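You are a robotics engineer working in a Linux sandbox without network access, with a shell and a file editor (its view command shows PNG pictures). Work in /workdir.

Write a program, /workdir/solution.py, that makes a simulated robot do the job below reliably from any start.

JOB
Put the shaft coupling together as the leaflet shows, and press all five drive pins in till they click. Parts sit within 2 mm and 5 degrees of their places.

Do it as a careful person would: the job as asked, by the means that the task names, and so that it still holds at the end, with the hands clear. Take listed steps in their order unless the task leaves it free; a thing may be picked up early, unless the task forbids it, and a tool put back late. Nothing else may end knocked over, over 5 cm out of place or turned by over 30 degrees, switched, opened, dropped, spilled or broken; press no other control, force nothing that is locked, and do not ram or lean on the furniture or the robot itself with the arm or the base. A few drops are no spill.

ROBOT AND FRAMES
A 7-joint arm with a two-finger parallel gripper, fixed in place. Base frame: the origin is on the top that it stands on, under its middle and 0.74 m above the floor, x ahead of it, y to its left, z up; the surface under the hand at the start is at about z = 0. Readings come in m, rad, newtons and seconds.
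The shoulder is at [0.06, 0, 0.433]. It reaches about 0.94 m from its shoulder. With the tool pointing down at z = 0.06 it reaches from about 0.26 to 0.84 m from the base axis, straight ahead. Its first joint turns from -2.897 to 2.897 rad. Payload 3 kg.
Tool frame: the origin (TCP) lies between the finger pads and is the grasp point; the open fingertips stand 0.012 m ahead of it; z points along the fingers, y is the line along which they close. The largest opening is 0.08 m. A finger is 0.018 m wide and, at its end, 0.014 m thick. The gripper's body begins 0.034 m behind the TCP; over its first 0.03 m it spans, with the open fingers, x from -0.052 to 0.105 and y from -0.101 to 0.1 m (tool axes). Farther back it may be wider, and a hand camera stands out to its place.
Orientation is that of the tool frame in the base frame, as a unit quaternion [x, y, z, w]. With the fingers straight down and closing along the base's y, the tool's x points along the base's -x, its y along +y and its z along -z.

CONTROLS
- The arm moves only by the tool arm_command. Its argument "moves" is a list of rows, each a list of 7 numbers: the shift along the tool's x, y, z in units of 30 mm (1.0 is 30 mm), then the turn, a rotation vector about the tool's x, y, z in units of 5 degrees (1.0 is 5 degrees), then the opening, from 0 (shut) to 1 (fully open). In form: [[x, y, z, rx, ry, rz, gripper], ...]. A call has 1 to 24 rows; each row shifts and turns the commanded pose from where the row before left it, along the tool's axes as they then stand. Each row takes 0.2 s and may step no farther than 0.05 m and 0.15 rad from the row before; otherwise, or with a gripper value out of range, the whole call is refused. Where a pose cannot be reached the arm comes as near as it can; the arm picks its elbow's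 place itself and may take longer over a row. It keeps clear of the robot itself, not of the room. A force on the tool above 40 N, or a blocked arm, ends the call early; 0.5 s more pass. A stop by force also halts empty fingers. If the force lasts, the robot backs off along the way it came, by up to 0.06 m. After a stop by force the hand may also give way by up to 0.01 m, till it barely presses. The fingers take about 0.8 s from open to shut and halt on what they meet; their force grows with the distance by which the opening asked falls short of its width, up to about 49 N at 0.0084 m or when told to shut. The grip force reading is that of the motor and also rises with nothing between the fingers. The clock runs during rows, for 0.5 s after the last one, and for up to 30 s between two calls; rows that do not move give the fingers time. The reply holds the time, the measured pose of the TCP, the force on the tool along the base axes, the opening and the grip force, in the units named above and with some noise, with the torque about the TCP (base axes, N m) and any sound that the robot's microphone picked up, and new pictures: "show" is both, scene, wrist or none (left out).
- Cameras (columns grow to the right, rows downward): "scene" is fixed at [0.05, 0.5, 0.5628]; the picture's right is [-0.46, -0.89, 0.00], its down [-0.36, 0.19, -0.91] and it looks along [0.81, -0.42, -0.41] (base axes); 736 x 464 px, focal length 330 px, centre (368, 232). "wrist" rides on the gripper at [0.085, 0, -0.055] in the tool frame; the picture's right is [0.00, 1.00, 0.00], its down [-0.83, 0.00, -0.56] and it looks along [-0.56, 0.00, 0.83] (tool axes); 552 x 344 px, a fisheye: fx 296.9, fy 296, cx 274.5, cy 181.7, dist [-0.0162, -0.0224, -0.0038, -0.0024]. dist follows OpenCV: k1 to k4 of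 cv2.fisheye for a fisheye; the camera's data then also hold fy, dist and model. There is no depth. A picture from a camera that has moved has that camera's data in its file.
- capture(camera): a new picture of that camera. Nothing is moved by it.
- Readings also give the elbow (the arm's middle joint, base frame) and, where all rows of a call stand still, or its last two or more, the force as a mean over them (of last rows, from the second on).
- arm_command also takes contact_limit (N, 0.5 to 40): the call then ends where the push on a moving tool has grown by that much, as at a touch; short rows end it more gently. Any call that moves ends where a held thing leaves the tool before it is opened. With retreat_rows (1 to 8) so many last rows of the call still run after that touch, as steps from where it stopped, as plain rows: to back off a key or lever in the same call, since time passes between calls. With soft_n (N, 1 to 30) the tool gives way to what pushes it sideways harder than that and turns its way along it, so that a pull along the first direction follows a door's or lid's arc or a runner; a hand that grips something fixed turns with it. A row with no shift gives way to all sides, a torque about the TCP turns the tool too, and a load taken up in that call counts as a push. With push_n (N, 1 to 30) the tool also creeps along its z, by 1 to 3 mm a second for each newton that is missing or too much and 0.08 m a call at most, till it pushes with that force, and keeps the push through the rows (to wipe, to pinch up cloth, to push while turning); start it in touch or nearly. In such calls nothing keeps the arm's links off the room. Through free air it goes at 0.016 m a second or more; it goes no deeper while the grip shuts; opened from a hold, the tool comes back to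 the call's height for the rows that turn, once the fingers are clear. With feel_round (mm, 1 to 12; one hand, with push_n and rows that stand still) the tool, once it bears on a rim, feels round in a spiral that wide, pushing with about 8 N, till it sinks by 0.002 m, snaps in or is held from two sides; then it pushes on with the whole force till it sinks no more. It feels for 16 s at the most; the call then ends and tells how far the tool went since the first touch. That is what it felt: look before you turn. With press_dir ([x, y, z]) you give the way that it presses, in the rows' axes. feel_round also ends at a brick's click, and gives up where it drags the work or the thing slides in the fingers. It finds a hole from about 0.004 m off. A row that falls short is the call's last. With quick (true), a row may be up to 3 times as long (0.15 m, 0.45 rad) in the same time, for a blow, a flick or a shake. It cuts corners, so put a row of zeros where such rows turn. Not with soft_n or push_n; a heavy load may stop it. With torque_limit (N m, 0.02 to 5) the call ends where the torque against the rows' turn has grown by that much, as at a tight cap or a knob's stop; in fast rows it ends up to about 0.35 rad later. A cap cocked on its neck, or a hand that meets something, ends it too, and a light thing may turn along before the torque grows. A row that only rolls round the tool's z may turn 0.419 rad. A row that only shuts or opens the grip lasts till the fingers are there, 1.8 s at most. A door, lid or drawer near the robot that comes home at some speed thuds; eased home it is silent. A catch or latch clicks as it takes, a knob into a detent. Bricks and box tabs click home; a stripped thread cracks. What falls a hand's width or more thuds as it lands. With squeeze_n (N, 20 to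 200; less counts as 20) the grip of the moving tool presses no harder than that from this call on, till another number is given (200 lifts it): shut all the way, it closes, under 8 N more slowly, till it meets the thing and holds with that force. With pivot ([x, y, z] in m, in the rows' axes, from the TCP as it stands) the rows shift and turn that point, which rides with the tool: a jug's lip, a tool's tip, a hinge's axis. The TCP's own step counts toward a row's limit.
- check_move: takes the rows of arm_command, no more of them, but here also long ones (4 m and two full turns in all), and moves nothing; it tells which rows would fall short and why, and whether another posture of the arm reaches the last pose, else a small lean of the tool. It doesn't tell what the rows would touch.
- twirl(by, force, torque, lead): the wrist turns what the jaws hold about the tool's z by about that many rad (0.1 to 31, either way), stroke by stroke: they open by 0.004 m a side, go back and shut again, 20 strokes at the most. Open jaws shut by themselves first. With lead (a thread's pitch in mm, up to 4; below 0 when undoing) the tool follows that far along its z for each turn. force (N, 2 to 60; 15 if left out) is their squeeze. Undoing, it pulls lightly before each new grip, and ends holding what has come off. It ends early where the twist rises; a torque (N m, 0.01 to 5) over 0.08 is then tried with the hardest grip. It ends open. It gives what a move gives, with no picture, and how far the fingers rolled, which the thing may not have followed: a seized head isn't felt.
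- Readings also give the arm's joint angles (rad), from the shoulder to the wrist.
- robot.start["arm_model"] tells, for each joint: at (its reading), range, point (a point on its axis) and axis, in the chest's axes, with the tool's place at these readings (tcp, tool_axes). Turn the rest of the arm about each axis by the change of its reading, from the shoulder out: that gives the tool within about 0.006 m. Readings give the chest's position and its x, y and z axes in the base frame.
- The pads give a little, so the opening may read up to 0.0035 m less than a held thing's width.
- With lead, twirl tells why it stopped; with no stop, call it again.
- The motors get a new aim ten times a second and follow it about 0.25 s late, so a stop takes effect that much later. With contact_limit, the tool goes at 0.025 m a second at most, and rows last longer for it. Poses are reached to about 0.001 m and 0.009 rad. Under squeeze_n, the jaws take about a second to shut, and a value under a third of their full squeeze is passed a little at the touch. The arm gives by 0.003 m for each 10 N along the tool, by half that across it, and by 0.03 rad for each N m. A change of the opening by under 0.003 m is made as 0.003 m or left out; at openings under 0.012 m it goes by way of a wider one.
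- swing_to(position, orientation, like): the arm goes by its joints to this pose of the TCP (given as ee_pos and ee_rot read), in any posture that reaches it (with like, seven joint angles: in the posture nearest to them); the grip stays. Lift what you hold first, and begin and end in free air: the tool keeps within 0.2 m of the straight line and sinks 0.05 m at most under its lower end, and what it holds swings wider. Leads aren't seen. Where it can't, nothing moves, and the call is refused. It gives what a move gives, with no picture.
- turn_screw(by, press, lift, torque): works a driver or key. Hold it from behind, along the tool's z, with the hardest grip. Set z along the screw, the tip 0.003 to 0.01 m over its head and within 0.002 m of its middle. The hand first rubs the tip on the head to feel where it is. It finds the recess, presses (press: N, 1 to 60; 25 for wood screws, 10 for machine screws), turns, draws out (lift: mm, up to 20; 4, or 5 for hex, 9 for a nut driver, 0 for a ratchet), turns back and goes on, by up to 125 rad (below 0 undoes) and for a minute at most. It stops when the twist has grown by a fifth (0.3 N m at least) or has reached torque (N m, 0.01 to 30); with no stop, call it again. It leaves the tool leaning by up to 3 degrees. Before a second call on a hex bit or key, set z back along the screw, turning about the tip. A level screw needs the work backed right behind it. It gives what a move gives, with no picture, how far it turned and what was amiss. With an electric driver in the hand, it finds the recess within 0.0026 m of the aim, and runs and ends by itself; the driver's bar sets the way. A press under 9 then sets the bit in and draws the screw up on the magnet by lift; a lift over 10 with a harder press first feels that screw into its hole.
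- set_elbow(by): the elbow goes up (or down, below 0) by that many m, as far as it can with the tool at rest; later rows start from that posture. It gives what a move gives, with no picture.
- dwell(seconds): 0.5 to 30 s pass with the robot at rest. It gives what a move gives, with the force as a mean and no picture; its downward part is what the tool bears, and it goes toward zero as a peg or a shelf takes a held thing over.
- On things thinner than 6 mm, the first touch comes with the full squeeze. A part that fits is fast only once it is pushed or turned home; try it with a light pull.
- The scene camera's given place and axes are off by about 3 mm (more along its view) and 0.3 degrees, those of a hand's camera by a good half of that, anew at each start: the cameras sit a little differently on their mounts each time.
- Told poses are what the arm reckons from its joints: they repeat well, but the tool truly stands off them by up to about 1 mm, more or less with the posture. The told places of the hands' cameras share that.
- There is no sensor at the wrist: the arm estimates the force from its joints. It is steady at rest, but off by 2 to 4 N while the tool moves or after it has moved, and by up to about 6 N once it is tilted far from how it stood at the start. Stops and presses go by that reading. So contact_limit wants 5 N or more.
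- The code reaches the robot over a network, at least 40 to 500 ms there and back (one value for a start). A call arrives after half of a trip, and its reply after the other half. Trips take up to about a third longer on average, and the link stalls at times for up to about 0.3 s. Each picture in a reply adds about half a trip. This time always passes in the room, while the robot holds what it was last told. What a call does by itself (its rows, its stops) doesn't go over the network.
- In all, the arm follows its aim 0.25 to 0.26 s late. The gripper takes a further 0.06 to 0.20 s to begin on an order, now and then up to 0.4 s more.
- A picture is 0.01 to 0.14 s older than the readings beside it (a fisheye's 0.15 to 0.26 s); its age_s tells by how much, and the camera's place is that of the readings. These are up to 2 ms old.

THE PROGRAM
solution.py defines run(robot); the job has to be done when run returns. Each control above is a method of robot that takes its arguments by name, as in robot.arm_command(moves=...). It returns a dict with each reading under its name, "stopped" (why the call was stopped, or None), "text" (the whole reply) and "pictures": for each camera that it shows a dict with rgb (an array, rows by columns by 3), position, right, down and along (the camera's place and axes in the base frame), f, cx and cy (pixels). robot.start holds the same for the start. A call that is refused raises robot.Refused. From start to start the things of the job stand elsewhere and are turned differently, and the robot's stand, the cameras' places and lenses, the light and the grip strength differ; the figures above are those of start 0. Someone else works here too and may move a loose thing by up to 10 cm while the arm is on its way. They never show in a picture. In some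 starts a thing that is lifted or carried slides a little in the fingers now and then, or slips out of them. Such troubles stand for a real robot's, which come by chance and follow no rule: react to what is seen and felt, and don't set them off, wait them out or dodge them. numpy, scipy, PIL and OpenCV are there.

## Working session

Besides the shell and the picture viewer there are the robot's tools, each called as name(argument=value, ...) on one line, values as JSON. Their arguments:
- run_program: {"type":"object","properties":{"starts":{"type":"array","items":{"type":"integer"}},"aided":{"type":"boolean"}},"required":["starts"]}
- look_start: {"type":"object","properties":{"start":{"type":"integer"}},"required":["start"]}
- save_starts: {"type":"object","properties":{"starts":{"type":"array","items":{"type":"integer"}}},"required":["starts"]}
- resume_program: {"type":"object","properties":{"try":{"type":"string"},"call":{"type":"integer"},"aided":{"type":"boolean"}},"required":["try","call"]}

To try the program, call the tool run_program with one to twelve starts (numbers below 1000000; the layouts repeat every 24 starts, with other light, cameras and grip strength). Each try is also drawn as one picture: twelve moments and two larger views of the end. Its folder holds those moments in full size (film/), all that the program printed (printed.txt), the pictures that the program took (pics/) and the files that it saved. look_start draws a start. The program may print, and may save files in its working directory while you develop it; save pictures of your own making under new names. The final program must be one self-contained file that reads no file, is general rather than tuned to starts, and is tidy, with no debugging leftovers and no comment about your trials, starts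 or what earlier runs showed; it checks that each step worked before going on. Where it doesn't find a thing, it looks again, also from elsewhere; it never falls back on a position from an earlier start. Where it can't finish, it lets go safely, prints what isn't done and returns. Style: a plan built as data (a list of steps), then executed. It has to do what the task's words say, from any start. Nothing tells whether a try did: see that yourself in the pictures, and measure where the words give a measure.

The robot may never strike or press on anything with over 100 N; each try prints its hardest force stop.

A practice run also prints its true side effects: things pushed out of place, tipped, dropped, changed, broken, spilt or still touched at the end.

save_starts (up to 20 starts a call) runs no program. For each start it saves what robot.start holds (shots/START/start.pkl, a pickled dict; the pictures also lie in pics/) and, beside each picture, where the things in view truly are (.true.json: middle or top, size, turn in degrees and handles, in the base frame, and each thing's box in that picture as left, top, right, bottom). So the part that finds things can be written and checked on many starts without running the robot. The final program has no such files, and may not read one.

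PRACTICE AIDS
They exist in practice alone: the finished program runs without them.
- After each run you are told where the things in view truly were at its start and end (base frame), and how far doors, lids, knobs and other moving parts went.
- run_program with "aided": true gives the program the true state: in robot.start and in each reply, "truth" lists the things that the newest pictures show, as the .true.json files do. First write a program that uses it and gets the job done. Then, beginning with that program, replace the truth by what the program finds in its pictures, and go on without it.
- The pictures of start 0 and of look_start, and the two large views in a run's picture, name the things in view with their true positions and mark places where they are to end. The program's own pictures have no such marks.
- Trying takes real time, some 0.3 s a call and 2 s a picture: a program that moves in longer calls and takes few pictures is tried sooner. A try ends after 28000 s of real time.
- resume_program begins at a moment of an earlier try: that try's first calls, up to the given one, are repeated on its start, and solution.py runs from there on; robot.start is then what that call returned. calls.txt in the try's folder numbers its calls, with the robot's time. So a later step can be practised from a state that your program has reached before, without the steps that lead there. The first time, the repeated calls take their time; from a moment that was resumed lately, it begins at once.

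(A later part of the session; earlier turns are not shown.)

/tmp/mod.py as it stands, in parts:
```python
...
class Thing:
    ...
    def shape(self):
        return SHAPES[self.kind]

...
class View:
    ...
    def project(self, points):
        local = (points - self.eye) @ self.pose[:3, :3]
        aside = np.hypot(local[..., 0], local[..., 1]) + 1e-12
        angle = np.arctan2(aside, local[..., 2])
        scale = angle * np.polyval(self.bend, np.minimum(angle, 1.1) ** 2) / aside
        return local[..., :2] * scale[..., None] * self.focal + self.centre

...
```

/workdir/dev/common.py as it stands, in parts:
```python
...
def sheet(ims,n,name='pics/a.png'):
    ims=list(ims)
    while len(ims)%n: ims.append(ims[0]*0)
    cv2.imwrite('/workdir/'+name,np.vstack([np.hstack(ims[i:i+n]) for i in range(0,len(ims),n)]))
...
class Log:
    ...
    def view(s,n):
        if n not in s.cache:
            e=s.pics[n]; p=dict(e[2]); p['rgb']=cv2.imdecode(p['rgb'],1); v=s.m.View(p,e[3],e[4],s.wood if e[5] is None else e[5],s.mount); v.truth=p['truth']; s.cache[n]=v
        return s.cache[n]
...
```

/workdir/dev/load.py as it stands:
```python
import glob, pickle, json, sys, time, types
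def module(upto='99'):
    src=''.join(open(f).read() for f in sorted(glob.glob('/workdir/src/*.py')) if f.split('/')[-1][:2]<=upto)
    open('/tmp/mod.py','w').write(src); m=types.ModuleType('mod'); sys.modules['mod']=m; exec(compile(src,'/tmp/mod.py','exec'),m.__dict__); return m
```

```bash
cd /workdir; cut -c1-220 runs/058_start201/trace.txt | sed -n '/STEP 12/,$p' | head -150
```

```text
[420] STEP 12 set pin 2 into its hole
[420] PLAN w43 pin at [485.81 130.37   7.8 ] -> bench cost 0.6 (0.1,0.0) tilts -0,-0 q [ 0.3   0.57 -0.    2.48 -0.    0.09 -1.93] [-0.    0.61 -0.    2.37 -0.    0.16 -2.09] 1.0s
[423]    vias 1 0.1s
[427]   fit_level pin v49 sup 0.94 d [0.88 1.23 0.14] r [ 0.   -0.    0.48]  
[427]   fit_level pin v49 sup 0.94 d [1.9  0.97 0.13] r [ 0.   -0.    1.91]  
[427]   fit_level pin v49 sup 0.43 d [1.5  1.52 0.01] r [-0.   -0.   -3.47]  
[435]   pick True 0.0425
[444] PLAN w18 pin at [540.    0.    7.8] -> alloy2 cost 1.7 (0.1,0.9) tilts 45,-39 q [ 0.13  0.98  0.01  1.57 -0.28  1.35 -0.21] [ 0.44  0.24  0.03  2.6   2.12  0.48 -2.73] 0.2s
[446]    vias 1 0.1s
[452]   fit_level pin v50 sup 0.94 d [ 1.52 -1.36 -0.01] r [-0.    0.    1.28]  
[452]   fit_level pin v50 sup 0.94 d [ 0.61 -2.81 -0.01] r [-0.    0.   -1.49]  
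[452]   fit_level pin v50 sup 0.43 d [ 2.16 -0.57 -0.12] r [-0.   -0.   -4.65]  
[459]     arm_command STOP stopped in row 3: the held thing left the tool [] F [0.7, -1.8, -0.8] at [581.6  19.9  62.7]
[459] !! SETBACK in pick the arm was stopped: stopped in row 3: the held thing left the tool; the commanded pose is now the measured one
[485] map 2s steel(0.474,0.267) block(0.760,0.343) pinL(0.583,0.021) pinL(0.747,0.267) pinL(0.627,0.383) pinL(0.619,0.304) posts 10 leaflet True
[508] map 4s steel(0.474,0.267) block(0.760,0.344) pinL(0.746,0.267) pinL(0.583,0.021) pinL(0.619,0.305) pinL(0.627,0.384) posts 22 leaflet True
[508]    vias 1 0.1s
[523]   fit_level alloy v65 sup 0.93 d [0.15 0.05 0.01] r [ 0.  0. -0.]  
[523]   fit_level alloy v65 sup 0.94 d [-0. -0.  0.] r [ 0.    0.   -0.27]  
[523]   stock pin []
[523] map 4s steel(0.474,0.267) block(0.760,0.344) pinL(0.746,0.267) pinL(0.583,0.021) pinL(0.619,0.305) pinL(0.627,0.384) posts 22 leaflet True
[523] PLAN w18 pin at [582.55  21.1    7.8 ] -> alloy2 cost 1.7 (0.1,0.8) tilts 45,-39 q [ 0.17  1.1   0.01  1.32 -0.27  1.48 -0.24] [ 0.44  0.24  0.03  2.6   2.12  0.48 -2.73] 0.2s
[534]   fit_level pin v66 sup 0.92 d [ 0.22 -0.54  0.01] r [-0.    0.   -2.17]  
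[534]   fit_level pin v66 sup 0.92 d [ 1.07 -0.48  0.01] r [-0.    0.   -0.84]  
[534]   fit_level pin v66 sup 0.44 d [ 1.19  0.19 -0.12] r [0.   0.   6.73]  
[542]   pick True 0.0167
[542]    vias 1 0.1s
[552] FAULT bore [0.47 0.27 0.12]
[589] map 2s steel(0.474,0.267) block(0.761,0.344) pinL(0.747,0.267) pinL(0.628,0.384) pinL(0.619,0.305) posts 10 leaflet True
[593]     swing posture [-1.48 -0.06 -0.    2.37 -0.    1.25 -0.  ] -> [-1.33 -0.06 -0.16  2.37 -0.01  1.25  0.  ]
[607] map 3s steel(0.474,0.267) block(0.760,0.344) pinL(0.746,0.267) pinL(0.619,0.305) pinL(0.628,0.384) posts 22 leaflet True
[607]    vias 1 0.1s
[620]   fit_level alloy v80 sup 0.88 d [-0.07 -0.09  0.15] r [ 0.  0. -0.]  
[620]   fit_level alloy v80 sup 0.88 d [ 0.   -0.    0.01] r [ 0.    0.   -0.66]  
[620]   stock pin []
[620] map 3s steel(0.474,0.267) block(0.760,0.344) pinL(0.746,0.267) pinL(0.619,0.305) pinL(0.628,0.384) posts 22 leaflet True
[620]   ON TOP pin [0.48 0.27 0.09]
[620]   ON TOP pin [0.48 0.27 0.09]
[620] PLAN w18 pin at [477.63 271.46  86.9 ] -> alloy2 cost 1.5 (1.1,0.0) tilts 45,-2 q [ 0.63  0.83  0.    1.51 -0.11  1.58 -0.11] [ 0.55  0.23  0.    2.59  0.01  0.29 -0.07] 0.2s
[630]   fit_level pin v81 sup 0.26 d [ 2.72  4.71 -0.32] r [-6.09  5.71  0.07]  
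[630]   fit_level pin v81 sup 0.26 d [ 2.72  4.71 -0.32] r [-6.09  5.71  0.07]  
[630]   fit_level pin v81 sup 0.35 d [ 2.01  2.3  -0.12] r [-2.48 -0.08 -0.47]  
[630]   ANY REST pin v81 sup 0.81 [468.67 263.41  89.17] [0.42 0.51 0.75]
[630]   pick False 0.0284
[630] PLAN w18 pin at [468.67 263.41  89.17] -> alloy2 cost 0.4 (0.1,0.0) tilts 41,0 q [ 0.65  0.74  0.01  1.66 -0.15  1.46 -0.06] [ 0.55  0.24 -0.    2.55 -0.    0.35 -0.07] 0.1s
[635]   fit_level pin v82 sup 0.76 d [ 0.2  -0.77 -1.05] r [-3.65  2.29  0.08]  
[635]   fit_level pin v82 sup 0.76 d [ 0.2  -0.77 -1.05] r [-3.65  2.29  0.08]  
[635]   ANY REST pin v82 sup 0.76 [468.9  262.54  88.13] [0.45 0.56 0.69]
[645]   pick True 0.0169
[649]   measure_grip pin v83 sup 0.40 d [ 0.1  -0.08 -0.02] r [ 0.   -0.14 -0.  ]  
[649]   measure_grip pin v83 sup 0.35 d [ 2.58  0.09 -1.75] r [ 0.   -3.93  0.  ]  
[655]     swing_to STOP the held thing left the tool ['heard: thud'] F [0.5, -1.4, -0.9] at [519.6   2.3  99.9]
[655] !! SETBACK in recover the arm was stopped: the held thing left the tool; the commanded pose is now the measured one
[683] map 2s steel(0.474,0.267) block(0.761,0.343) pinL(0.746,0.267) pinL(0.456,0.039) pinL(0.619,0.305) pinL(0.628,0.385) posts 34 leaflet True
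[694]   fit_level alloy v92 sup 0.89 d [-0.18  0.27 -0.01] r [ 0. -0.  0.]  
[694]   fit_level alloy v92 sup 0.92 d [-0.04 -0.04 -0.03] r [ 0.    0.   -0.34]  
[694]   stock pin []
[694] map 2s steel(0.474,0.268) block(0.761,0.343) pinL(0.746,0.267) pinL(0.456,0.039) pinL(0.619,0.305) pinL(0.628,0.385) posts 34 leaflet True
[694] PLAN w18 pin at [456.24  38.84   7.8 ] -> alloy2 cost 2.4 (1.0,0.9) tilts 45,-39 q [-0.13  0.55  0.    2.66  2.48  0.84 -0.06] [ 0.44  0.24  0.02  2.6   2.1   0.48 -2.73] 0.2s
[704]   fit_level pin v93 sup 0.95 d [ 0.47 -1.56 -0.02] r [ 0.   -0.    1.53]  
[704]   fit_level pin v93 sup 0.95 d [ 0.68 -0.36 -0.01] r [ 0.   -0.   -2.68]  
[704]   fit_level pin v93 sup 0.40 d [-0.38 -2.03 -0.11] r [ 0.    0.   -5.52]  
[712]   pick True 0.0167
[712]    vias 1 0.2s
[717]     swing_to STOP the held thing left the tool ['heard: thud'] F [0.0, 1.6, -1.5] at [433.1 117.2 143.6]
[717]     swing posture [ 0.25  0.26  0.03  2.65  2.23  0.57 -1.8 ] -> [ 0.23  0.27  0.02  2.66  2.26  0.52 -1.44]
[747] map 2s steel(0.474,0.268) block(0.760,0.343) pinL(0.747,0.267) pinL(0.628,0.383) pinL(0.477,0.193) pinL(0.620,0.304) posts 9 leaflet True
[751]     swing posture [-1.69 -0.06 -0.    2.37 -0.    1.25 -0.  ] -> [-1.54 -0.06 -0.15  2.37 -0.01  1.25  0.01]
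[768] map 3s steel(0.474,0.268) block(0.760,0.344) pinL(0.746,0.267) pinL(0.477,0.194) pinL(0.620,0.304) pinL(0.628,0.384) posts 21 leaflet True
[768]    vias 1 0.1s
[783]   fit_level alloy v108 sup 0.92 d [ 0.05  0.02 -0.37] r [ 0.  0. -0.]  
[783]   fit_level alloy v108 sup 0.93 d [ 0.    0.01 -0.03] r [ 0.    0.   -0.48]  
[783]   stock pin []
[783] map 3s steel(0.474,0.268) block(0.760,0.344) pinL(0.746,0.267) pinL(0.477,0.194) pinL(0.620,0.304) pinL(0.628,0.384) posts 21 leaflet True
[783] PLAN w18 pin at [477.43 193.51   7.8 ] -> alloy2 cost 1.7 (0.4,0.8) tilts 45,-39 q [ 0.19  0.64 -0.03  2.35  1.66  0.78  0.21] [ 0.44  0.24  0.02  2.6   2.1   0.48 -2.73] 0.1s
[794]   fit_level pin v109 sup 0.96 d [-0.77 -1.49 -0.05] r [0.   0.   2.79]  
[794]   fit_level pin v109 sup 0.96 d [ 0.78 -3.14 -0.05] r [0.   0.   1.48]  
[794]   fit_level pin v109 sup 0.46 d [-0.73 -2.14 -0.04] r [-0.   -0.    2.15]  
[794]   fit_level steel v109 sup 0.75 d [ 0.05 -0.25 -0.01] r [ 0.  0. -0.]  
[802]   pick True 0.0167
[802]    vias 1 0.2s
[812] FAULT bore [0.47 0.26 0.12]
[849] map 2s steel(0.474,0.267) block(0.762,0.344) pinL(0.746,0.267) pinL(0.628,0.383) pinL(0.619,0.305) posts 10 leaflet True
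[867] map 3s steel(0.474,0.267) block(0.761,0.344) pinL(0.747,0.267) pinL(0.618,0.308) pinL(0.628,0.384) posts 23 leaflet True
[867]    vias 1 0.1s
[879]   fit_level alloy v123 sup 0.88 d [0.06 0.4  0.6 ] r [0. 0. 0.]  
[879]   fit_level alloy v123 sup 0.87 d [-0.   -0.01  0.05] r [ 0.    0.   -0.96]  
[879]   stock pin []
[879] map 3s steel(0.474,0.268) block(0.761,0.344) pinL(0.747,0.267) pinL(0.618,0.308) pinL(0.628,0.384) posts 23 leaflet True
[879]   ON TOP pin [0.48 0.27 0.09]
[879]   ON TOP pin [0.48 0.27 0.09]
[879] PLAN w18 pin at [477.52 271.91  87.11] -> alloy2 cost 1.5 (1.1,0.0) tilts 45,-2 q [ 0.64  0.83  0.    1.51 -0.12  1.58 -0.12] [ 0.55  0.23  0.    2.59  0.01  0.29 -0.09] 0.1s
[889]   fit_level pin v124 sup 0.41 d [-2.45 -1.66  0.37] r [ 2.59 -2.71  0.04]  
[889]   fit_level pin v124 sup 0.41 d [-2.45 -1.66  0.37] r [ 2.59 -2.71  0.04]  
[889]   fit_level pin v124 sup 0.51 d [ 1.38  1.39 -0.66] r [-7.77  4.22 -0.55]  
[889]   ANY REST pin v124 sup 0.69 [466.4  262.29  91.85] [0.61 0.51 0.6 ]
[889]   pick False 0.0277
[889] PLAN w18 pin at [466.4  262.29  91.85] -> alloy2 cost 1.6 (1.1,0.2) tilts 45,-8 q [ 0.61  0.81  0.    1.57 -0.06  1.55 -0.06] [ 0.5   0.23  0.04  2.66  0.02  0.12 -0.1 ] 0.2s
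[892]   fit_level pin v125 sup 0.57 d [1.05 0.04 1.11] r [-5.76  3.3   0.87]  
[892]   fit_level pin v125 sup 0.57 d [1.05 0.04 1.11] r [-5.76  3.3   0.87]  
[892]   fit_level pin v125 sup 0.28 d [ 0.09  4.78 -0.1 ] r [-3.58  4.41  0.02]  
[892]   ANY REST pin v125 sup 0.65 [469.35 260.46  91.98] [0.49 0.71 0.51]
[892] !! SETBACK in pick the pin isn't where it was
[920] map 2s steel(0.474,0.268) block(0.760,0.344) pinL(0.746,0.267) pinL(0.619,0.305) pinL(0.628,0.385) posts 11 leaflet True
[936] map 3s steel(0.474,0.268) block(0.760,0.344) pinL(0.747,0.267) pinL(0.619,0.305) pinL(0.628,0.384) pinL(1.021,0.566) posts 24 leaflet True
[936]    vias 1 0.1s
[949]   fit_level alloy v139 sup 0.88 d [-0.11 -0.23 -0.13] r [ 0.  0. -0.]  
[949]   fit_level alloy v139 sup 0.88 d [ 0.    0.   -0.01] r [ 0.    0.   -0.98]  
[949]   stock pin []
[949] map 3s steel(0.474,0.268) block(0.760,0.344) pinL(0.747,0.267) pinL(0.619,0.305) pinL(0.628,0.384) posts 31 leaflet True
[949]   ON TOP pin [0.48 0.27 0.09]
[949]   ON TOP pin [0.48 0.27 0.09]
[949] PLAN w18 pin at [477.41 271.68  86.97] -> alloy2 cost 1.5 (1.1,0.0) tilts 45,-2 q [ 0.64  0.83  0.    1.51 -0.12  1.58 -0.12] [ 0.55  0.23  0.    2.59  0.01  0.29 -0.09] 0.1s
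[958]   fit_level pin v140 sup 0.23 d [ 3.1   2.76 -0.33] r [-3.9   5.36 -0.34]  
[958]   fit_level pin v140 sup 0.23 d [ 3.1   2.76 -0.33] r [-3.9   5.36 -0.34]  
[958]   fit_level pin v140 sup 0.51 d [ 1.51  1.75 -0.61] r [-5.17  4.1  -0.16]  
[958]   ANY REST pin v140 sup 0.96 [468.04 263.31  88.33] [0.49 0.44 0.75]
[958]   pick False 0.0279
[958] PLAN w18 pin at [468.04 263.31  88.33] -> alloy2 cost 0.4 (0.1,0.0) tilts 41,-0 q [ 0.61  0.74  0.    1.65 -0.08  1.47  0.02] [ 0.55  0.24 -0.    2.55 -0.    0.35 -0.08] 0.1s
[963]   fit_level pin v141 sup 0.91 d [ 0.45  0.5  -1.54] r [-1.47  6.51 -0.03]  
[963]   fit_level pin v141 sup 0.91 d [ 0.45  0.5  -1.54] r [-1.47  6.51 -0.03]  
[969]     arm_command STOP stopped in row 3: the held thing left the tool [] F [-0.3, -1.1, -2.5] at [481.3 275.2 103.5]
[972]   pick True 0.0167
[976]   measure_grip pin v142 sup 0.26 d [-0.19 -0.39 -0.84] r [-0.   -0.19 -0.  ]  
[976]   measure_grip pin v142 sup 0.35 d [-1.23 -0.45 -2.21] r [ 0.   -7.55  0.  ]  
[1020] map 2s steel(0.474,0.268) block(0.759,0.344) pinL(0.452,-0.045) pinL(0.745,0.268) pinL(0.627,0.383) pinL(0.618,0.305) posts 9 leaflet True
[1043] map 3s steel(0.474,0.268) block(0.760,0.344) pinL(0.452,-0.045) pinL(0.745,0.267) pinL(0.618,0.305) pinL(0.627,0.384) posts 21 leaflet True
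[1043]    vias 1 0.1s
[1059]   fit_level alloy v157 sup 0.83 d [ 0.99 -0.46 -0.36] r [0. 0. 0.]  
[1059]   fit_level alloy v157 sup 0.93 d [-0.05 -0.05 -0.12] r [ 0.    0.   -0.14]  
[1059]   stock pin []
[1059] map 3s steel(0.475,0.267) block(0.760,0.344) pinL(0.452,-0.045) pinL(0.745,0.267) pinL(0.618,0.305) pinL(0.627,0.384) posts 21 leaflet True
[1059] PLAN w18 pin at [451.7  -44.96   7.8 ] -> alloy2 cost 1.7 (0.2,0.8) tilts 45,-39 q [-0.38  0.71 -0.03  2.16  0.72  0.99  0.23] [ 0.43  0.25  0.02  2.59  2.06  0.49 -2.72] 0.1s
[1069]   fit_level pin v158 sup 0.96 d [ 1.38 -1.38 -0.08] r [0.   0.   1.71]  
[1069]   fit_level pin v158 sup 0.96 d [ 1.73 -1.21 -0.08] r [0.   0.   0.37]  
[1069]   fit_level pin v158 sup 0.43 d [ 1.63 -2.   -0.09] r [ 0.   -0.    1.58]  
[1077]   pick True 0.0167
[1081]     swing_to STOP the held thing left the tool [] F [-1.2, -1.1, -1.4] at [513.2  82.6 122.7]
[1081]     swing posture [ 0.16  0.4   0.    2.44  1.61  0.66 -1.73] -> [ 0.07  0.47 -0.02  2.38  1.33  0.68 -1.16]
[1085] END cpu 120 real 952
```

View /workdir/runs/058_start201/film.png

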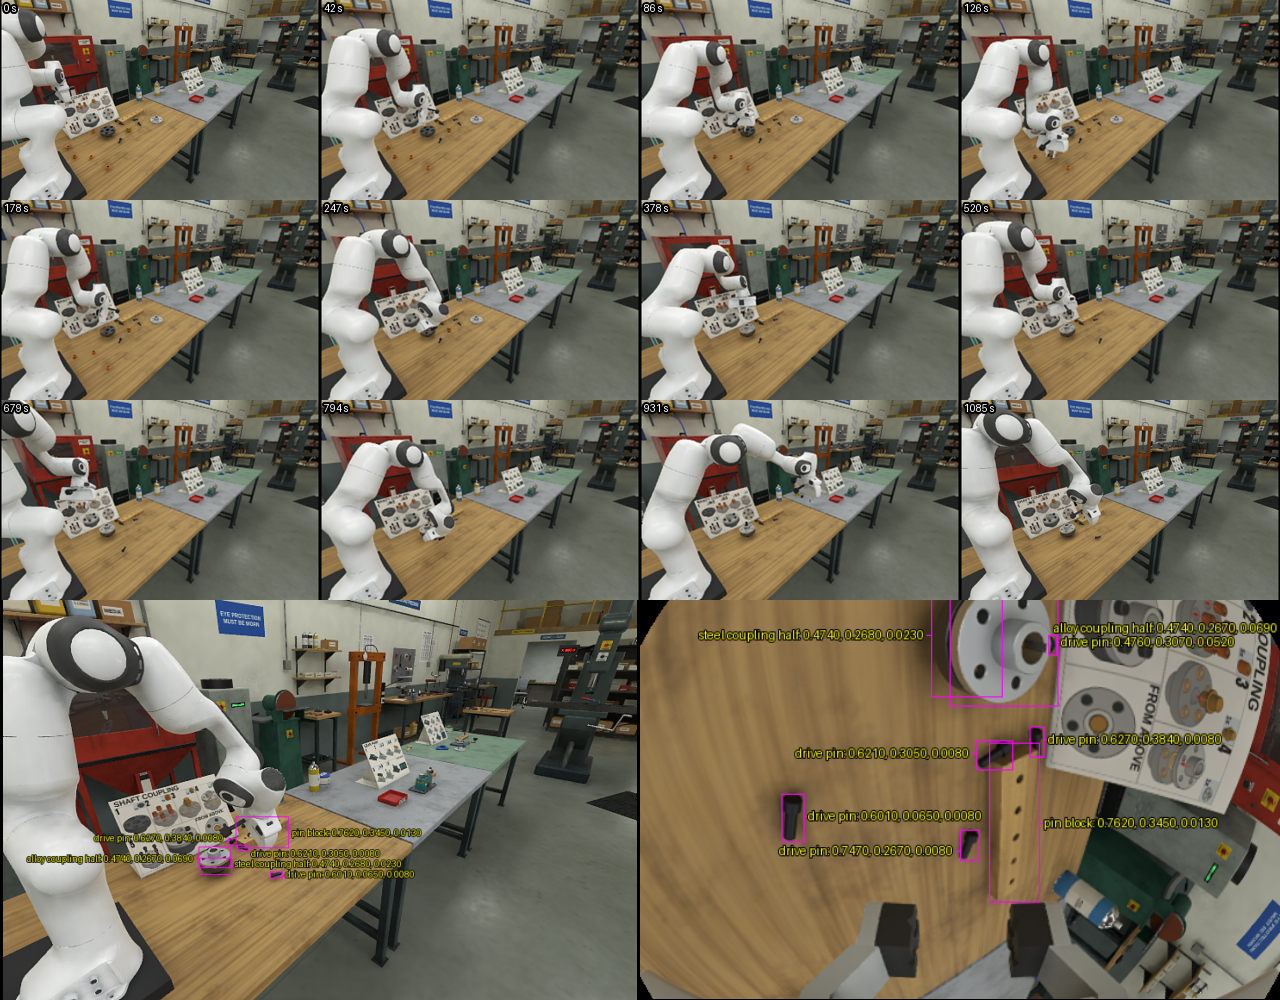

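```bash
cd /workdir && cat dev/common.py dev/pics.py; for s in 200 211; do grep -n -A14 "ON TOP" runs/058_start$s/trace.txt | cut -c1-170 | grep -v "swing posture"; grep -A12 "STEP 20" runs/058_start$s/trace.txt | cut -c1-150; done
```

```text
import sys; sys.path.insert(0,'/workdir/dev')
from load import *
import numpy as np, cv2
np.set_printoptions(precision=2,suppress=True,linewidth=200)
NAMES={'leaflet':'shaft','steel':'steel','alloy':'alloy','block':'pin b','plug':'centr','bush':'buffe','pin':'drive'}
KIND={v:k for k,v in NAMES.items()}
def campose(p):
    C=np.eye(4); C[:3,3]=p['position']; u,_,v=np.linalg.svd(np.array([p['right'],p['down'],p['along']]).T); C[:3,:3]=u@v; return C
def mount(st):
    from scipy.spatial.transform import Rotation
    T=np.eye(4); T[:3,3]=st['ee_pos']; T[:3,:3]=Rotation.from_quat(st['ee_rot']).as_matrix()
    return np.linalg.inv(T)@campose(st['pictures']['wrist'])
def overlay(m,view,things,others=(),scale=3,box=None,col=(0,255,0)):
    im=cv2.resize(view.rgb[...,::-1].copy(),None,fx=scale,fy=scale,interpolation=cv2.INTER_CUBIC); allp=[]
    for t in things:
        e=m.Edges(view,t,[o for o in others if o is not t],3); allp.append(e.pixels)
        for p in e.pixels: cv2.circle(im,tuple(np.round((p+.5)*scale-.5).astype(int).tolist()),0,col,-1)
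    if box:
        c=(np.vstack(allp).mean(0)*scale).astype(int) if len(np.vstack(allp)) else np.array(im.shape[1::-1])//2
        x=np.clip(c[0]-box//2,0,im.shape[1]-box); y=np.clip(c[1]-box//2,0,im.shape[0]-box); im=im[y:y+box,x:x+box]
    return im
def sheet(ims,n,name='pics/a.png'):
    ims=list(ims)
    while len(ims)%n: ims.append(ims[0]*0)
    cv2.imwrite('/workdir/'+name,np.vstack([np.hstack(ims[i:i+n]) for i in range(0,len(ims),n)]))
class FakeRobot:
    class Refused(Exception): pass
def load_job(m,s):
    st,things,leaf,posts,inland=pickle.load(open(f'/workdir/dev/maps/map{s}.pkl','rb')); r=FakeRobot(); r.start=st; j=m.Job(r); b=j.bench
    b.things=[m.Thing(k,p) for k,p in things]; b.leaflet,b.posts,b.inland=leaf,posts,inland; j.steel=b.all('steel')[0]; return j
def draw_map(m,things,leaf,posts,S=520,label=''):
    im=np.full((int(1.0*S),int(1.25*S),3),255,np.uint8); px=lambda p:(int((0.8-p[1])*S),int((1.0-p[0])*S))
    col={'pin':(0,0,0),'bush':(0,100,255),'plug':(0,180,200),'block':(60,140,60),'steel':(90,90,90),'alloy':(190,190,190)}
    for k,pose in things:
        sh=m.SHAPES[k]
        for part in [m.Shape(drums=[d]) for d in sh.drums] or [sh]:
            cv2.fillConvexPoly(im,cv2.convexHull(np.array([px(p) for p in m.apply(pose,part.skin())])),col[k])
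    if leaf is not None: cv2.polylines(im,[cv2.convexHull(np.array([px(p) for p in m.apply(leaf,m.LEAFLET_SKIN)]))],True,(255,0,0))
    for c in posts: cv2.circle(im,px(c),int(.015*S),(0,255-int(c[2]*1000),255),1)
    cv2.polylines(im,[cv2.convexHull(np.array([px(p) for p in m.STAND.skin()]))],True,(0,0,0)); cv2.putText(im,label,(5,20),0,.7,(0,0,0)); im[0]=im[:,0]=0
    return im
class Log:
    def __init__(s,m,run):
        s.m=m; s.L=pickle.load(open(glob.glob(f'/workdir/runs/{run}*/log.pkl')[-1],'rb')); s.pics={e[1]:e for e in s.L if e[0]=='pic'}; s.fits=[e for e in s.L if e[0]=='fit']
        last=s.pics[max(s.pics)]; s.wood,s.mount=last[5],last[6]; s.cache={}
    def view(s,n):
        if n not in s.cache:
            e=s.pics[n]; p=dict(e[2]); p['rgb']=cv2.imdecode(p['rgb'],1); v=s.m.View(p,e[3],e[4],s.wood if e[5] is None else e[5],s.mount); v.truth=p['truth']; s.cache[n]=v
        return s.cache[n]
    def case(s,f,pose=None):
        m=s.m; others=[m.Thing(k,p) for k,p,h in f[5]]; host=[o for o,x in zip(others,f[5]) if x[2]]
        return m.Thing(f[2],f[3] if pose is None else pose,m.Slot(np.eye(4),host[0]) if host else None),[s.view(n) for n in f[4]],others
    def find(s,who,n,kind=None): return [f for f in s.fits if f[1]==who and f[4][-1]==n and kind in(None,f[2])]
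def dots(m,view,things,others,scale,box,cols=((0,255,0),(255,0,255))):
    im=cv2.resize(np.clip(view.rgb[...,::-1]*(110/np.median(view.rgb[...,1])),0,255).astype(np.uint8),None,fx=scale,fy=scale,interpolation=cv2.INTER_CUBIC); allp=[]
    for t,col in zip(things,cols):
        e=m.Edges(view,t,others,3); allp.append(e.pixels)
        for p in e.pixels: cv2.circle(im,tuple(np.round((p+.5)*scale-.5).astype(int).tolist()),1,col,-1)
    a=np.vstack(allp); c=((a.max(0)+a.min(0))/2*scale).astype(int) if len(a) else np.array(im.shape[1::-1])//2
    x=np.clip(c[0]-box//2,0,im.shape[1]-box); y=np.clip(c[1]-box//2,0,im.shape[0]-box); return im[y:y+box,x:x+box]
def job_from_log(m,L,e):
    r=FakeRobot(); r.start=L.L[0][1]; j=m.Job(r); b=j.bench
    b.things=[m.Thing(k,p) for k,p in e[1]]; b.leaflet,b.posts,b.inland=e[2],e[3],e[4].astype(float); j.steel=b.all('steel')[0]; return j
def job_at(m,L,n=None,entry=None):
    """job in the state at the start of plan step n (or of the last one)"""
    d=[e[2] for e in L.L if e[0]=='state' and n in(None,e[1])][-1]
    r=FakeRobot(); r.start=dict(L.L[0][1]); r.start['joint angles']=list(d['joints']); j=m.Job(r); b=j.bench
    b.things=[m.Thing(k,p,None,dn) for k,p,dn,_ in d['things']]
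    for t,(_,_,_,sl) in zip(b.things,d['things']): t.slot=sl and m.Slot(sl[0],b.things[sl[1]],*sl[2:])
    b.leaflet,b.posts,b.inland=d['leaflet'],d['posts'],d['inland'].astype(float); j.steel=b.all('steel')[0]; j.pressed=[b.things[i] for i in d['pressed']]
    return j
"""Views from the pictures that a clean try left behind."""
from common import *
import json
_M=mount(pickle.load(open(sorted(glob.glob('/workdir/shots/*/start.pkl'))[0],'rb')))
def picture(run,n):
    d=glob.glob(f'/workdir/runs/{run}*')[-1]; p=json.load(open(f'{d}/pics/{n:03d}_wrist.json')); p['rgb']=cv2.imread(f'{d}/pics/{n:03d}_wrist.png')[...,::-1].copy(); return p
def numbers(run):
    d=glob.glob(f'/workdir/runs/{run}*')[-1]; return sorted(int(f.split('/')[-1].split('_')[0]) for f in glob.glob(d+'/pics/*_wrist.png'))
def run_wood(m,run): return m.wood_colour([picture(run,n) for n in numbers(run)[1:8]])
def run_view(m,run,n,wood,opening=0.08):
    p=picture(run,n); return m.View(p,campose(p)@np.linalg.inv(_M),opening,wood,np.zeros(6))
122:[491]   ON TOP pin [0.2  0.46 0.08]
123:[491]   ON TOP pin [0.2  0.46 0.08]
124-[491] PLAN w18 pin at [426.79 463.07   7.8 ] -> bench cost 0.4 (0.1,0.0) tilts -0,-0 q [ 0.91  0.74 -0.    2.03 -0.    0.36  0.46] [ 1.68  0.64 -0.    2.28 -0.    0.2
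125-[506]   fit_level pin v60 sup 0.93 d [-0.56 -0.92  0.13] r [-0.   -0.   -1.21]  
126-[506]   fit_level pin v60 sup 0.93 d [0.82 0.4  0.16] r [-0.    0.    1.57]  
127-[506]   fit_level pin v60 sup 0.25 d [-1.18 -1.3  -0.03] r [-0.    0.    5.98]  
128-[514]   pick True 0.0166
129-[514]    vias 1 0.2s
130-[528] PLAN w18 pin at [ 14.68 518.02   7.8 ] -> alloy1 cost 1.2 (0.5,0.0) tilts 45,-39 q [ 1.8   0.65  0.01  2.31 -2.23  0.67 -0.2 ] [ 1.14  0.79 -0.01  1.58  0.22  1
131-[536]   fit_level pin v61 sup 0.97 d [-1.81  0.66  0.06] r [ 0.   -0.   -1.16]  
132-[536]   fit_level pin v61 sup 0.97 d [-3.68  2.52  0.07] r [ 0.   -0.   -2.49]  
133-[536]   fit_level pin v61 sup 0.39 d [-2.34 -0.18 -0.11] r [-0.  -0.   4.3]  
134-[536]   pick False 0.0276
135-[536] PLAN w18 pin at [ 11.   520.55   7.87] -> alloy1 cost 1.1 (0.4,0.0) tilts 45,-39 q [ 1.81  0.66  0.01  2.3  -2.15  0.68 -0.23] [ 1.14  0.79 -0.01  1.58  0.22  1
136-[538]   fit_level pin v62 sup 0.98 d [-1.87  0.35  0.04] r [ 0.   -0.   -1.22]  
137-[538]   fit_level pin v62 sup 0.99 d [0.35 0.15 0.03] r [ 0.   -0.   -0.09]  
--
180:[766]   ON TOP pin [0.2  0.48 0.09]
181:[766]   ON TOP pin [0.21 0.45 0.08]
182:[766]   ON TOP pin [0.2  0.48 0.09]
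183:[766]   ON TOP pin [0.21 0.45 0.08]
184-[766] PLAN w18 pin at [200.64 476.28  86.95] -> alloy4 cost 1.8 (1.1,0.3) tilts 45,-2 q [ 1.34  0.82  0.    1.52 -0.1   1.58 -0.1 ] [ 1.29  0.22 -0.    2.6  -0.02  0.
185-[777]   fit_level pin v84 sup 0.79 d [ 0.56 -0.77  0.47] r [ 3.56  5.78 -1.57]  
186-[777]   fit_level pin v84 sup 0.79 d [ 0.56 -0.77  0.47] r [ 3.56  5.78 -1.57]  
187-[777]   fit_level pin v84 sup 0.56 d [-1.21 -4.33  1.07] r [3.23 3.18 0.97]  
188-[777]   ANY REST pin v84 sup 0.87 [199.74 474.26  89.79] [0.25 0.78 0.58]
189-[777]   fit_level pin v84 sup 0.47 d [-0.46  1.03 -0.69] r [-6.31 -7.91  0.01]  
190-[788]   pick True 0.0168
191-[788]    vias 1 0.1s
192-[794]   measure_grip pin v85 sup 0.90 d [0.06 1.18 0.06] r [-0.   -0.66  0.  ]  
193-[794]   measure_grip pin v85 sup 0.91 d [ 0.6   1.19 -0.31] r [-0.   -1.66  0.  ]  
194-[794]   fit_level alloy v85 sup 0.91 d [-0.12  0.31 -0.2 ] r [ 0.    0.   -0.32]  
195-[801]   insert True way 10.0 off [ 0.24 -0.5   0.76] F [-2.4, 0.6, 1.3]
196-[807]   fit_seated pin v86 sup 0.77 d [ 0.58 -0.54  0.63] r [0.01 1.11 0.01]  
197-[807] STEP 13 press pin 2 till it clicks
[1143] STEP 20 look the coupling over
[1153]   fit_level pin v113 sup 1.00 d [ 0.25  0.69 -0.11] r [-0.  0. -0.]  
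[1153]   fit_level pin v114 sup 1.00 d [0.31 0.6  0.07] r [-0.  0.  0.]  
[1153]   fit_level pin v113 sup 1.00 d [-0.11  0.35 -0.04] r [-0. -0. -0.]  
[1153]   fit_level pin v114 sup 1.00 d [-0.2   0.17  0.13] r [-0. -0. -0.]  
[1153]   fit_level pin v113 sup 1.00 d [ 1.05  0.41 -0.1 ] r [-0.  0.  0.]  
[1153]   fit_level pin v114 sup 1.00 d [ 0.96 -0.09 -0.07] r [0. 0. 0.]  
[1153]   fit_level pin v113 sup 1.00 d [ 0.17 -0.26  0.08] r [0. 0. 0.]  
[1153]   fit_level pin v114 sup 1.00 d [ 0.   -0.45  0.06] r [-0.  0.  0.]  
[1153]   fit_level pin v113 sup 1.00 d [ 0.71 -0.28  0.09] r [0. 0. 0.]  
[1153]   fit_level pin v114 sup 1.00 d [ 0.73 -0.41 -0.05] r [0. 0. 0.]  
[1153] STEP 21 move clear
[1155] END cpu 78 real 1188
184:[787]   ON TOP pin [0.73 0.28 0.09]
185:[787]   ON TOP pin [0.73 0.28 0.09]
186-[787] PLAN w18 pin at [631.69 114.18   7.8 ] -> bench cost 0.2 (0.0,0.0) tilts -0,-0 q [ 0.2   0.73 -0.    2.07 -0.    0.34  0.13] [ 0.72  0.76 -0.    1.99 -0.    0.3
187-[798]   fit_level pin v92 sup 0.93 d [-4.46 -0.91  0.1 ] r [ 0.   -0.    0.35]  
188-[798]   fit_level pin v92 sup 0.93 d [ 0.64 -0.46  0.2 ] r [ 0.   -0.   -0.98]  
189-[798]   fit_level pin v92 sup 0.30 d [-5.53 -0.85 -0.1 ] r [ 0.    0.   -1.67]  
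190-[807]   pick True 0.0166
191-[819] PLAN w18 pin at [519.63 385.67   7.8 ] -> alloy3 cost 1.2 (0.4,0.2) tilts 45,-39 q [ 0.81  0.76  0.01  2.06 -2.    0.61 -0.42] [ 0.18  0.84 -0.02  1.56  0.91  0
192-[825]   fit_level pin v93 sup 0.97 d [-1.28 -0.36  0.03] r [-0.   -0.   -4.96]  
193-[825]   fit_level pin v93 sup 0.97 d [-1.44 -1.92  0.03] r [ 0.   -0.    1.91]  
194-[825]   fit_level pin v93 sup 0.42 d [-2.26 -0.34 -0.12] r [-0.    0.    4.75]  
195-[834]   pick True 0.0168
196-[834]    vias 1 0.1s
197-[842]   measure_grip pin v94 sup 0.89 d [ 0.5  -0.23 -0.38] r [ 0.    0.82 -0.  ]  
198-[842]   measure_grip pin v94 sup 0.90 d [ 1.08 -0.22 -0.94] r [ 0.   -0.47 -0.  ]  
199-[842]   fit_level alloy v94 sup 0.97 d [-0.05 -0.38 -0.01] r [-0.   0.  -0.1]  
--
243:[1060]   ON TOP pin [0.73 0.27 0.09]
244:[1060]   ON TOP pin [0.74 0.31 0.08]
245:[1060]   ON TOP pin [0.73 0.27 0.09]
246:[1060]   ON TOP pin [0.74 0.31 0.08]
247-[1060] PLAN w18 pin at [728.61 274.45  87.9 ] -> alloy1 cost 2.2 (1.2,0.1) tilts 35,-12 q [ 0.21  1.12 -0.    0.98  0.56  1.37  0.93] [ 0.5   0.8   0.01  1.56 -0.3   
248-[1073]   fit_level pin v117 sup 0.83 d [-2.7  -0.58  0.01] r [-4.62  1.36  0.99]  
249-[1073]   fit_level pin v117 sup 0.83 d [-2.7  -0.58  0.01] r [-4.62  1.36  0.99]  
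250-[1073]   fit_level pin v117 sup 0.78 d [ 5.53  4.27 -0.08] r [ 0.94  4.22 -0.73]  
251-[1073]   fit_level pin v117 sup 0.32 d [0.34 1.63 1.13] r [-7.22  4.89 -0.39]  
252-[1083]   pick True 0.0168
253-[1086]   measure_grip pin v118 sup 0.71 d [ 0.08 -1.03  0.64] r [ 0.  -1.4 -0. ]  
254-[1086]   measure_grip pin v118 sup 0.77 d [ 0.25 -1.02  0.65] r [ 0.   -3.49 -0.  ]  
255-[1086]   fit_level alloy v118 sup 0.93 d [-0.92  1.13 -0.9 ] r [ 0.   -0.   -0.31]  
256-[1094]   insert True way 10.0 off [0.25 0.6  0.41] F [-1.5, 0.4, -0.2]
257-[1100]   fit_seated pin v119 sup 0.83 d [0.36 0.87 0.34] r [-1.5   1.02 -0.  ]  
258-[1100] STEP 15 press pin 3 till it clicks
259-[1104]   fit_level alloy v120 sup 0.91 d [ 0.67 -0.61 -0.27] r [ 0.   -0.   -0.71]  
260-[1124]     arm_command   ['heard: snap'] F [-5.6, -2.6, 13.4] at [706.2 315.1  85.8]
--
314:[1340]   ON TOP pin [0.72 0.33 0.09]
315:[1340]   ON TOP pin [0.72 0.33 0.09]
316-[1340] PLAN w18 pin at [720.49 325.75  86.78] -> bench cost 1.1 (0.7,0.0) tilts 8,45 q [ 0.48  1.05  0.    1.05 -0.07  1.16 -0.45] [ 0.46  1.04  0.    1.45 -0.05  1.4
317-[1351]   fit_level pin v143 sup 0.59 d [-1.73 -0.55  0.42] r [ 0.08 -9.06  1.86]  
318-[1351]   fit_level pin v143 sup 0.59 d [-1.73 -0.55  0.42] r [ 0.08 -9.06  1.86]  
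319-[1351]   fit_level pin v143 sup 0.57 d [ 4.37 -0.31  1.02] r [-1.52  4.8   0.79]  
320-[1351]   ANY REST pin v143 sup 0.77 [720.64 326.7   89.28] [ 0.28  0.89 -0.36]
321-[1351]   fit_level steel v143 sup 0.00 d [0. 0. 0.] r [0. 0. 0.]  
322-[1351]   pick False 0.0279
323-[1351] PLAN w18 pin at [720.64 326.7   89.28] -> bench cost 1.2 (0.7,0.0) tilts 7,-19 q [ 0.5   1.03  0.    1.1  -0.1   1.11 -0.72] [ 0.67  1.   -0.    1.4   0.15  1.
324-[1355]   fit_level pin v144 sup 0.66 d [ 0.47  0.25 -0.37] r [1.39 3.65 2.57]  
325-[1355]   fit_level pin v144 sup 0.66 d [ 0.47  0.25 -0.37] r [1.39 3.65 2.57]  
326-[1355]   fit_level pin v144 sup 0.55 d [ 2.31 -2.23 -0.51] r [ 1.   -0.29 -0.01]  
327-[1355]   ANY REST pin v144 sup 0.91 [720.26 323.62  89.45] [0.16 0.76 0.63]
328-[1355]   pick False 0.0279
329-[1355] PLAN w18 pin at [720.26 323.62  89.45] -> bench cost 1.0 (0.7,0.0) tilts 8,41 q [ 0.49  1.    0.    1.15 -0.12  1.08 -0.8 ] [ 0.47  0.98  0.    1.55 -0.07  1.3
[1442] STEP 20 look the coupling over
[1452]   fit_level pin v150 sup 1.00 d [-0.44 -0.85 -0.05] r [ 0. -0. -0.]  
[1452]   fit_level pin v151 sup 1.00 d [-0.68 -0.81 -0.03] r [ 0. -0. -0.]  
[1452]   fit_level pin v150 sup 1.00 d [ 0.31 -0.58 -0.07] r [ 0.  0. -0.]  
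[1452]   fit_level pin v151 sup 1.00 d [ 0.2  -0.83  0.1 ] r [ 0.  0. -0.]  
[1452]   fit_level pin v150 sup 0.97 d [0.3  0.07 0.01] r [-0.  0.  0.]  
[1452]   fit_level pin v151 sup 1.00 d [0.21 0.15 0.11] r [-0.  0.  0.]  
[1452]   fit_level pin v150 sup 1.00 d [-0.48  0.34  0.11] r [-0. -0. -0.]  
[1452]   fit_level pin v151 sup 1.00 d [-0.55  0.45  0.02] r [-0. -0.  0.]  
[1452]   fit_level pin v150 sup 1.00 d [-0.87 -0.14  0.09] r [-0. -0. -0.]  
[1452]   fit_level pin v151 sup 1.00 d [-1.04 -0.06 -0.09] r [ 0. -0. -0.]  
[1452] STEP 21 move clear
[1454] END cpu 126 real 1516
```

```bash
cd /workdir && cat dev/load.py && cat > dev/t_bore.py <<'EOF'
from common import *
m=load()
L=Log(m,'058_start201'); ims=[]
for n in (79,80,81,82,83,124,125,140,141,142):
    v=L.view(n)
    c=v.project(np.array([[0.474,0.2675,0.088]]))[0] if n not in (83,142) else np.array([275,290])
    im=cv2.resize(v.rgb[...,::-1].copy(),None,fx=3,fy=3,interpolation=cv2.INTER_CUBIC); c=(c*3).astype(int); box=330
    x=np.clip(c[0]-box//2,0,im.shape[1]-box); y=np.clip(c[1]-box//2,0,im.shape[0]-box); im=im[y:y+box,x:x+box].copy(); cv2.putText(im,str(n),(5,20),0,.7,(0,255,0),2); ims.append(im)
sheet(ims,5)
EOF
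export OMP_NUM_THREADS=1; cd dev && python t_bore.py
```

```text
import glob, pickle, json, sys, time, types
def module(upto='99'):
    src=''.join(open(f).read() for f in sorted(glob.glob('/workdir/src/*.py')) if f.split('/')[-1][:2]<=upto)
    open('/tmp/mod.py','w').write(src); m=types.ModuleType('mod'); sys.modules['mod']=m; exec(compile(src,'/tmp/mod.py','exec'),m.__dict__); return mTraceback (most recent call last):
  File "/workdir/dev/t_bore.py", line 2, in <module>
    m=load()
      ^^^^
NameError: name 'load' is not defined. Did you mean: 'float'?
```

View /workdir/pics/a.png

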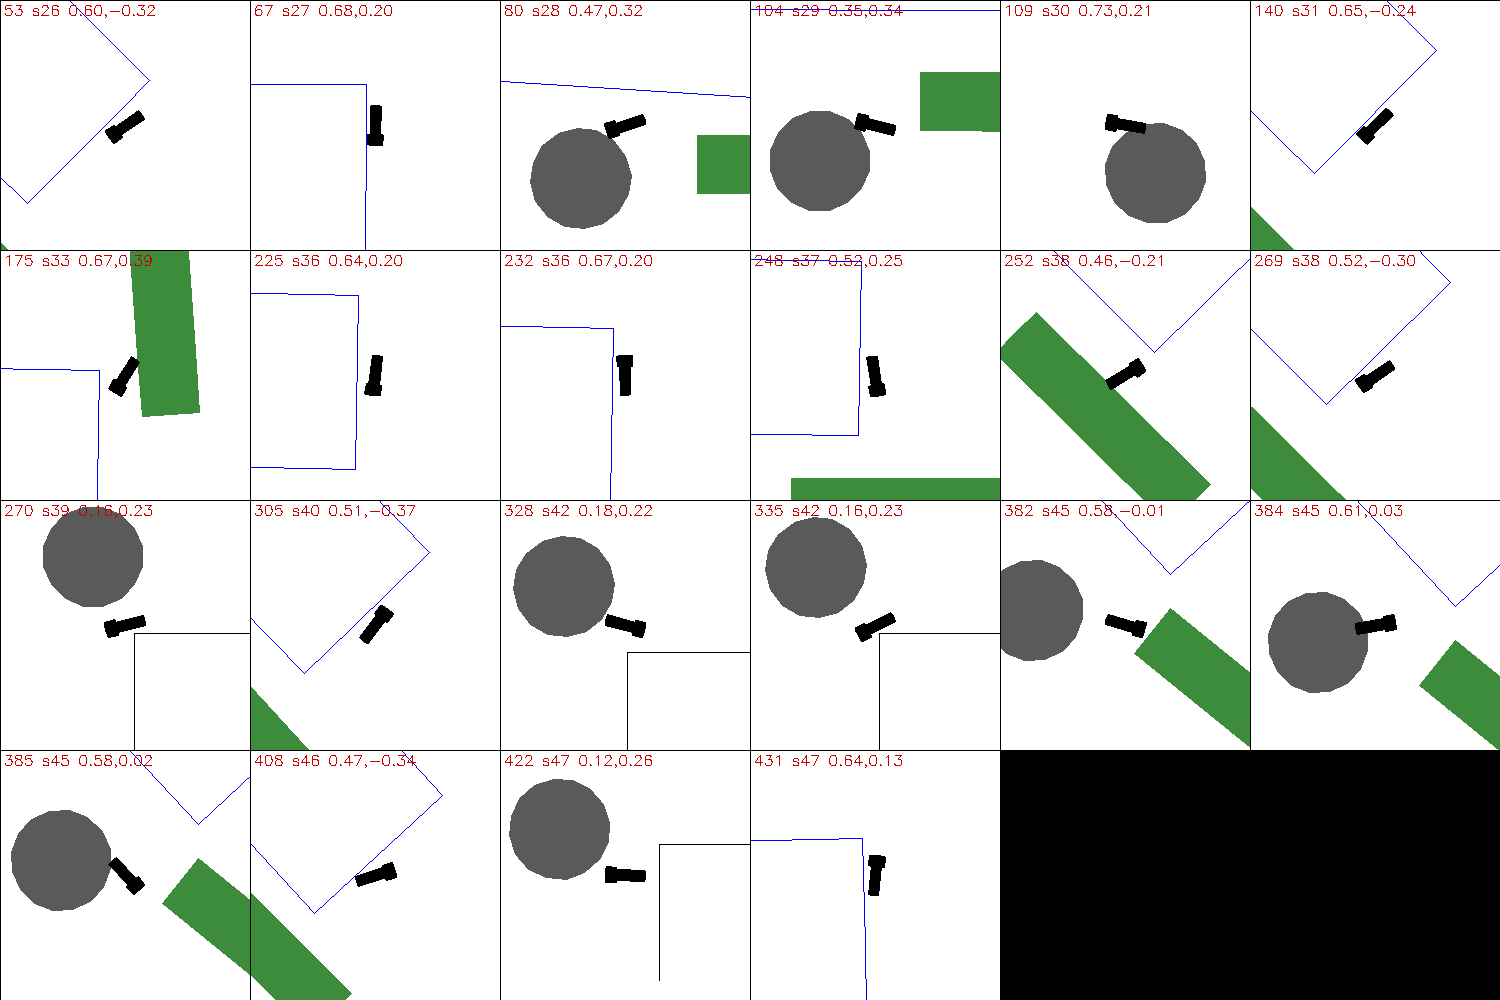

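```bash
cd /workdir/dev && export OMP_NUM_THREADS=1 && sed -i 's/m=load()/m=module()/' t_bore.py && python t_bore.py
```

```text
(no output)
```

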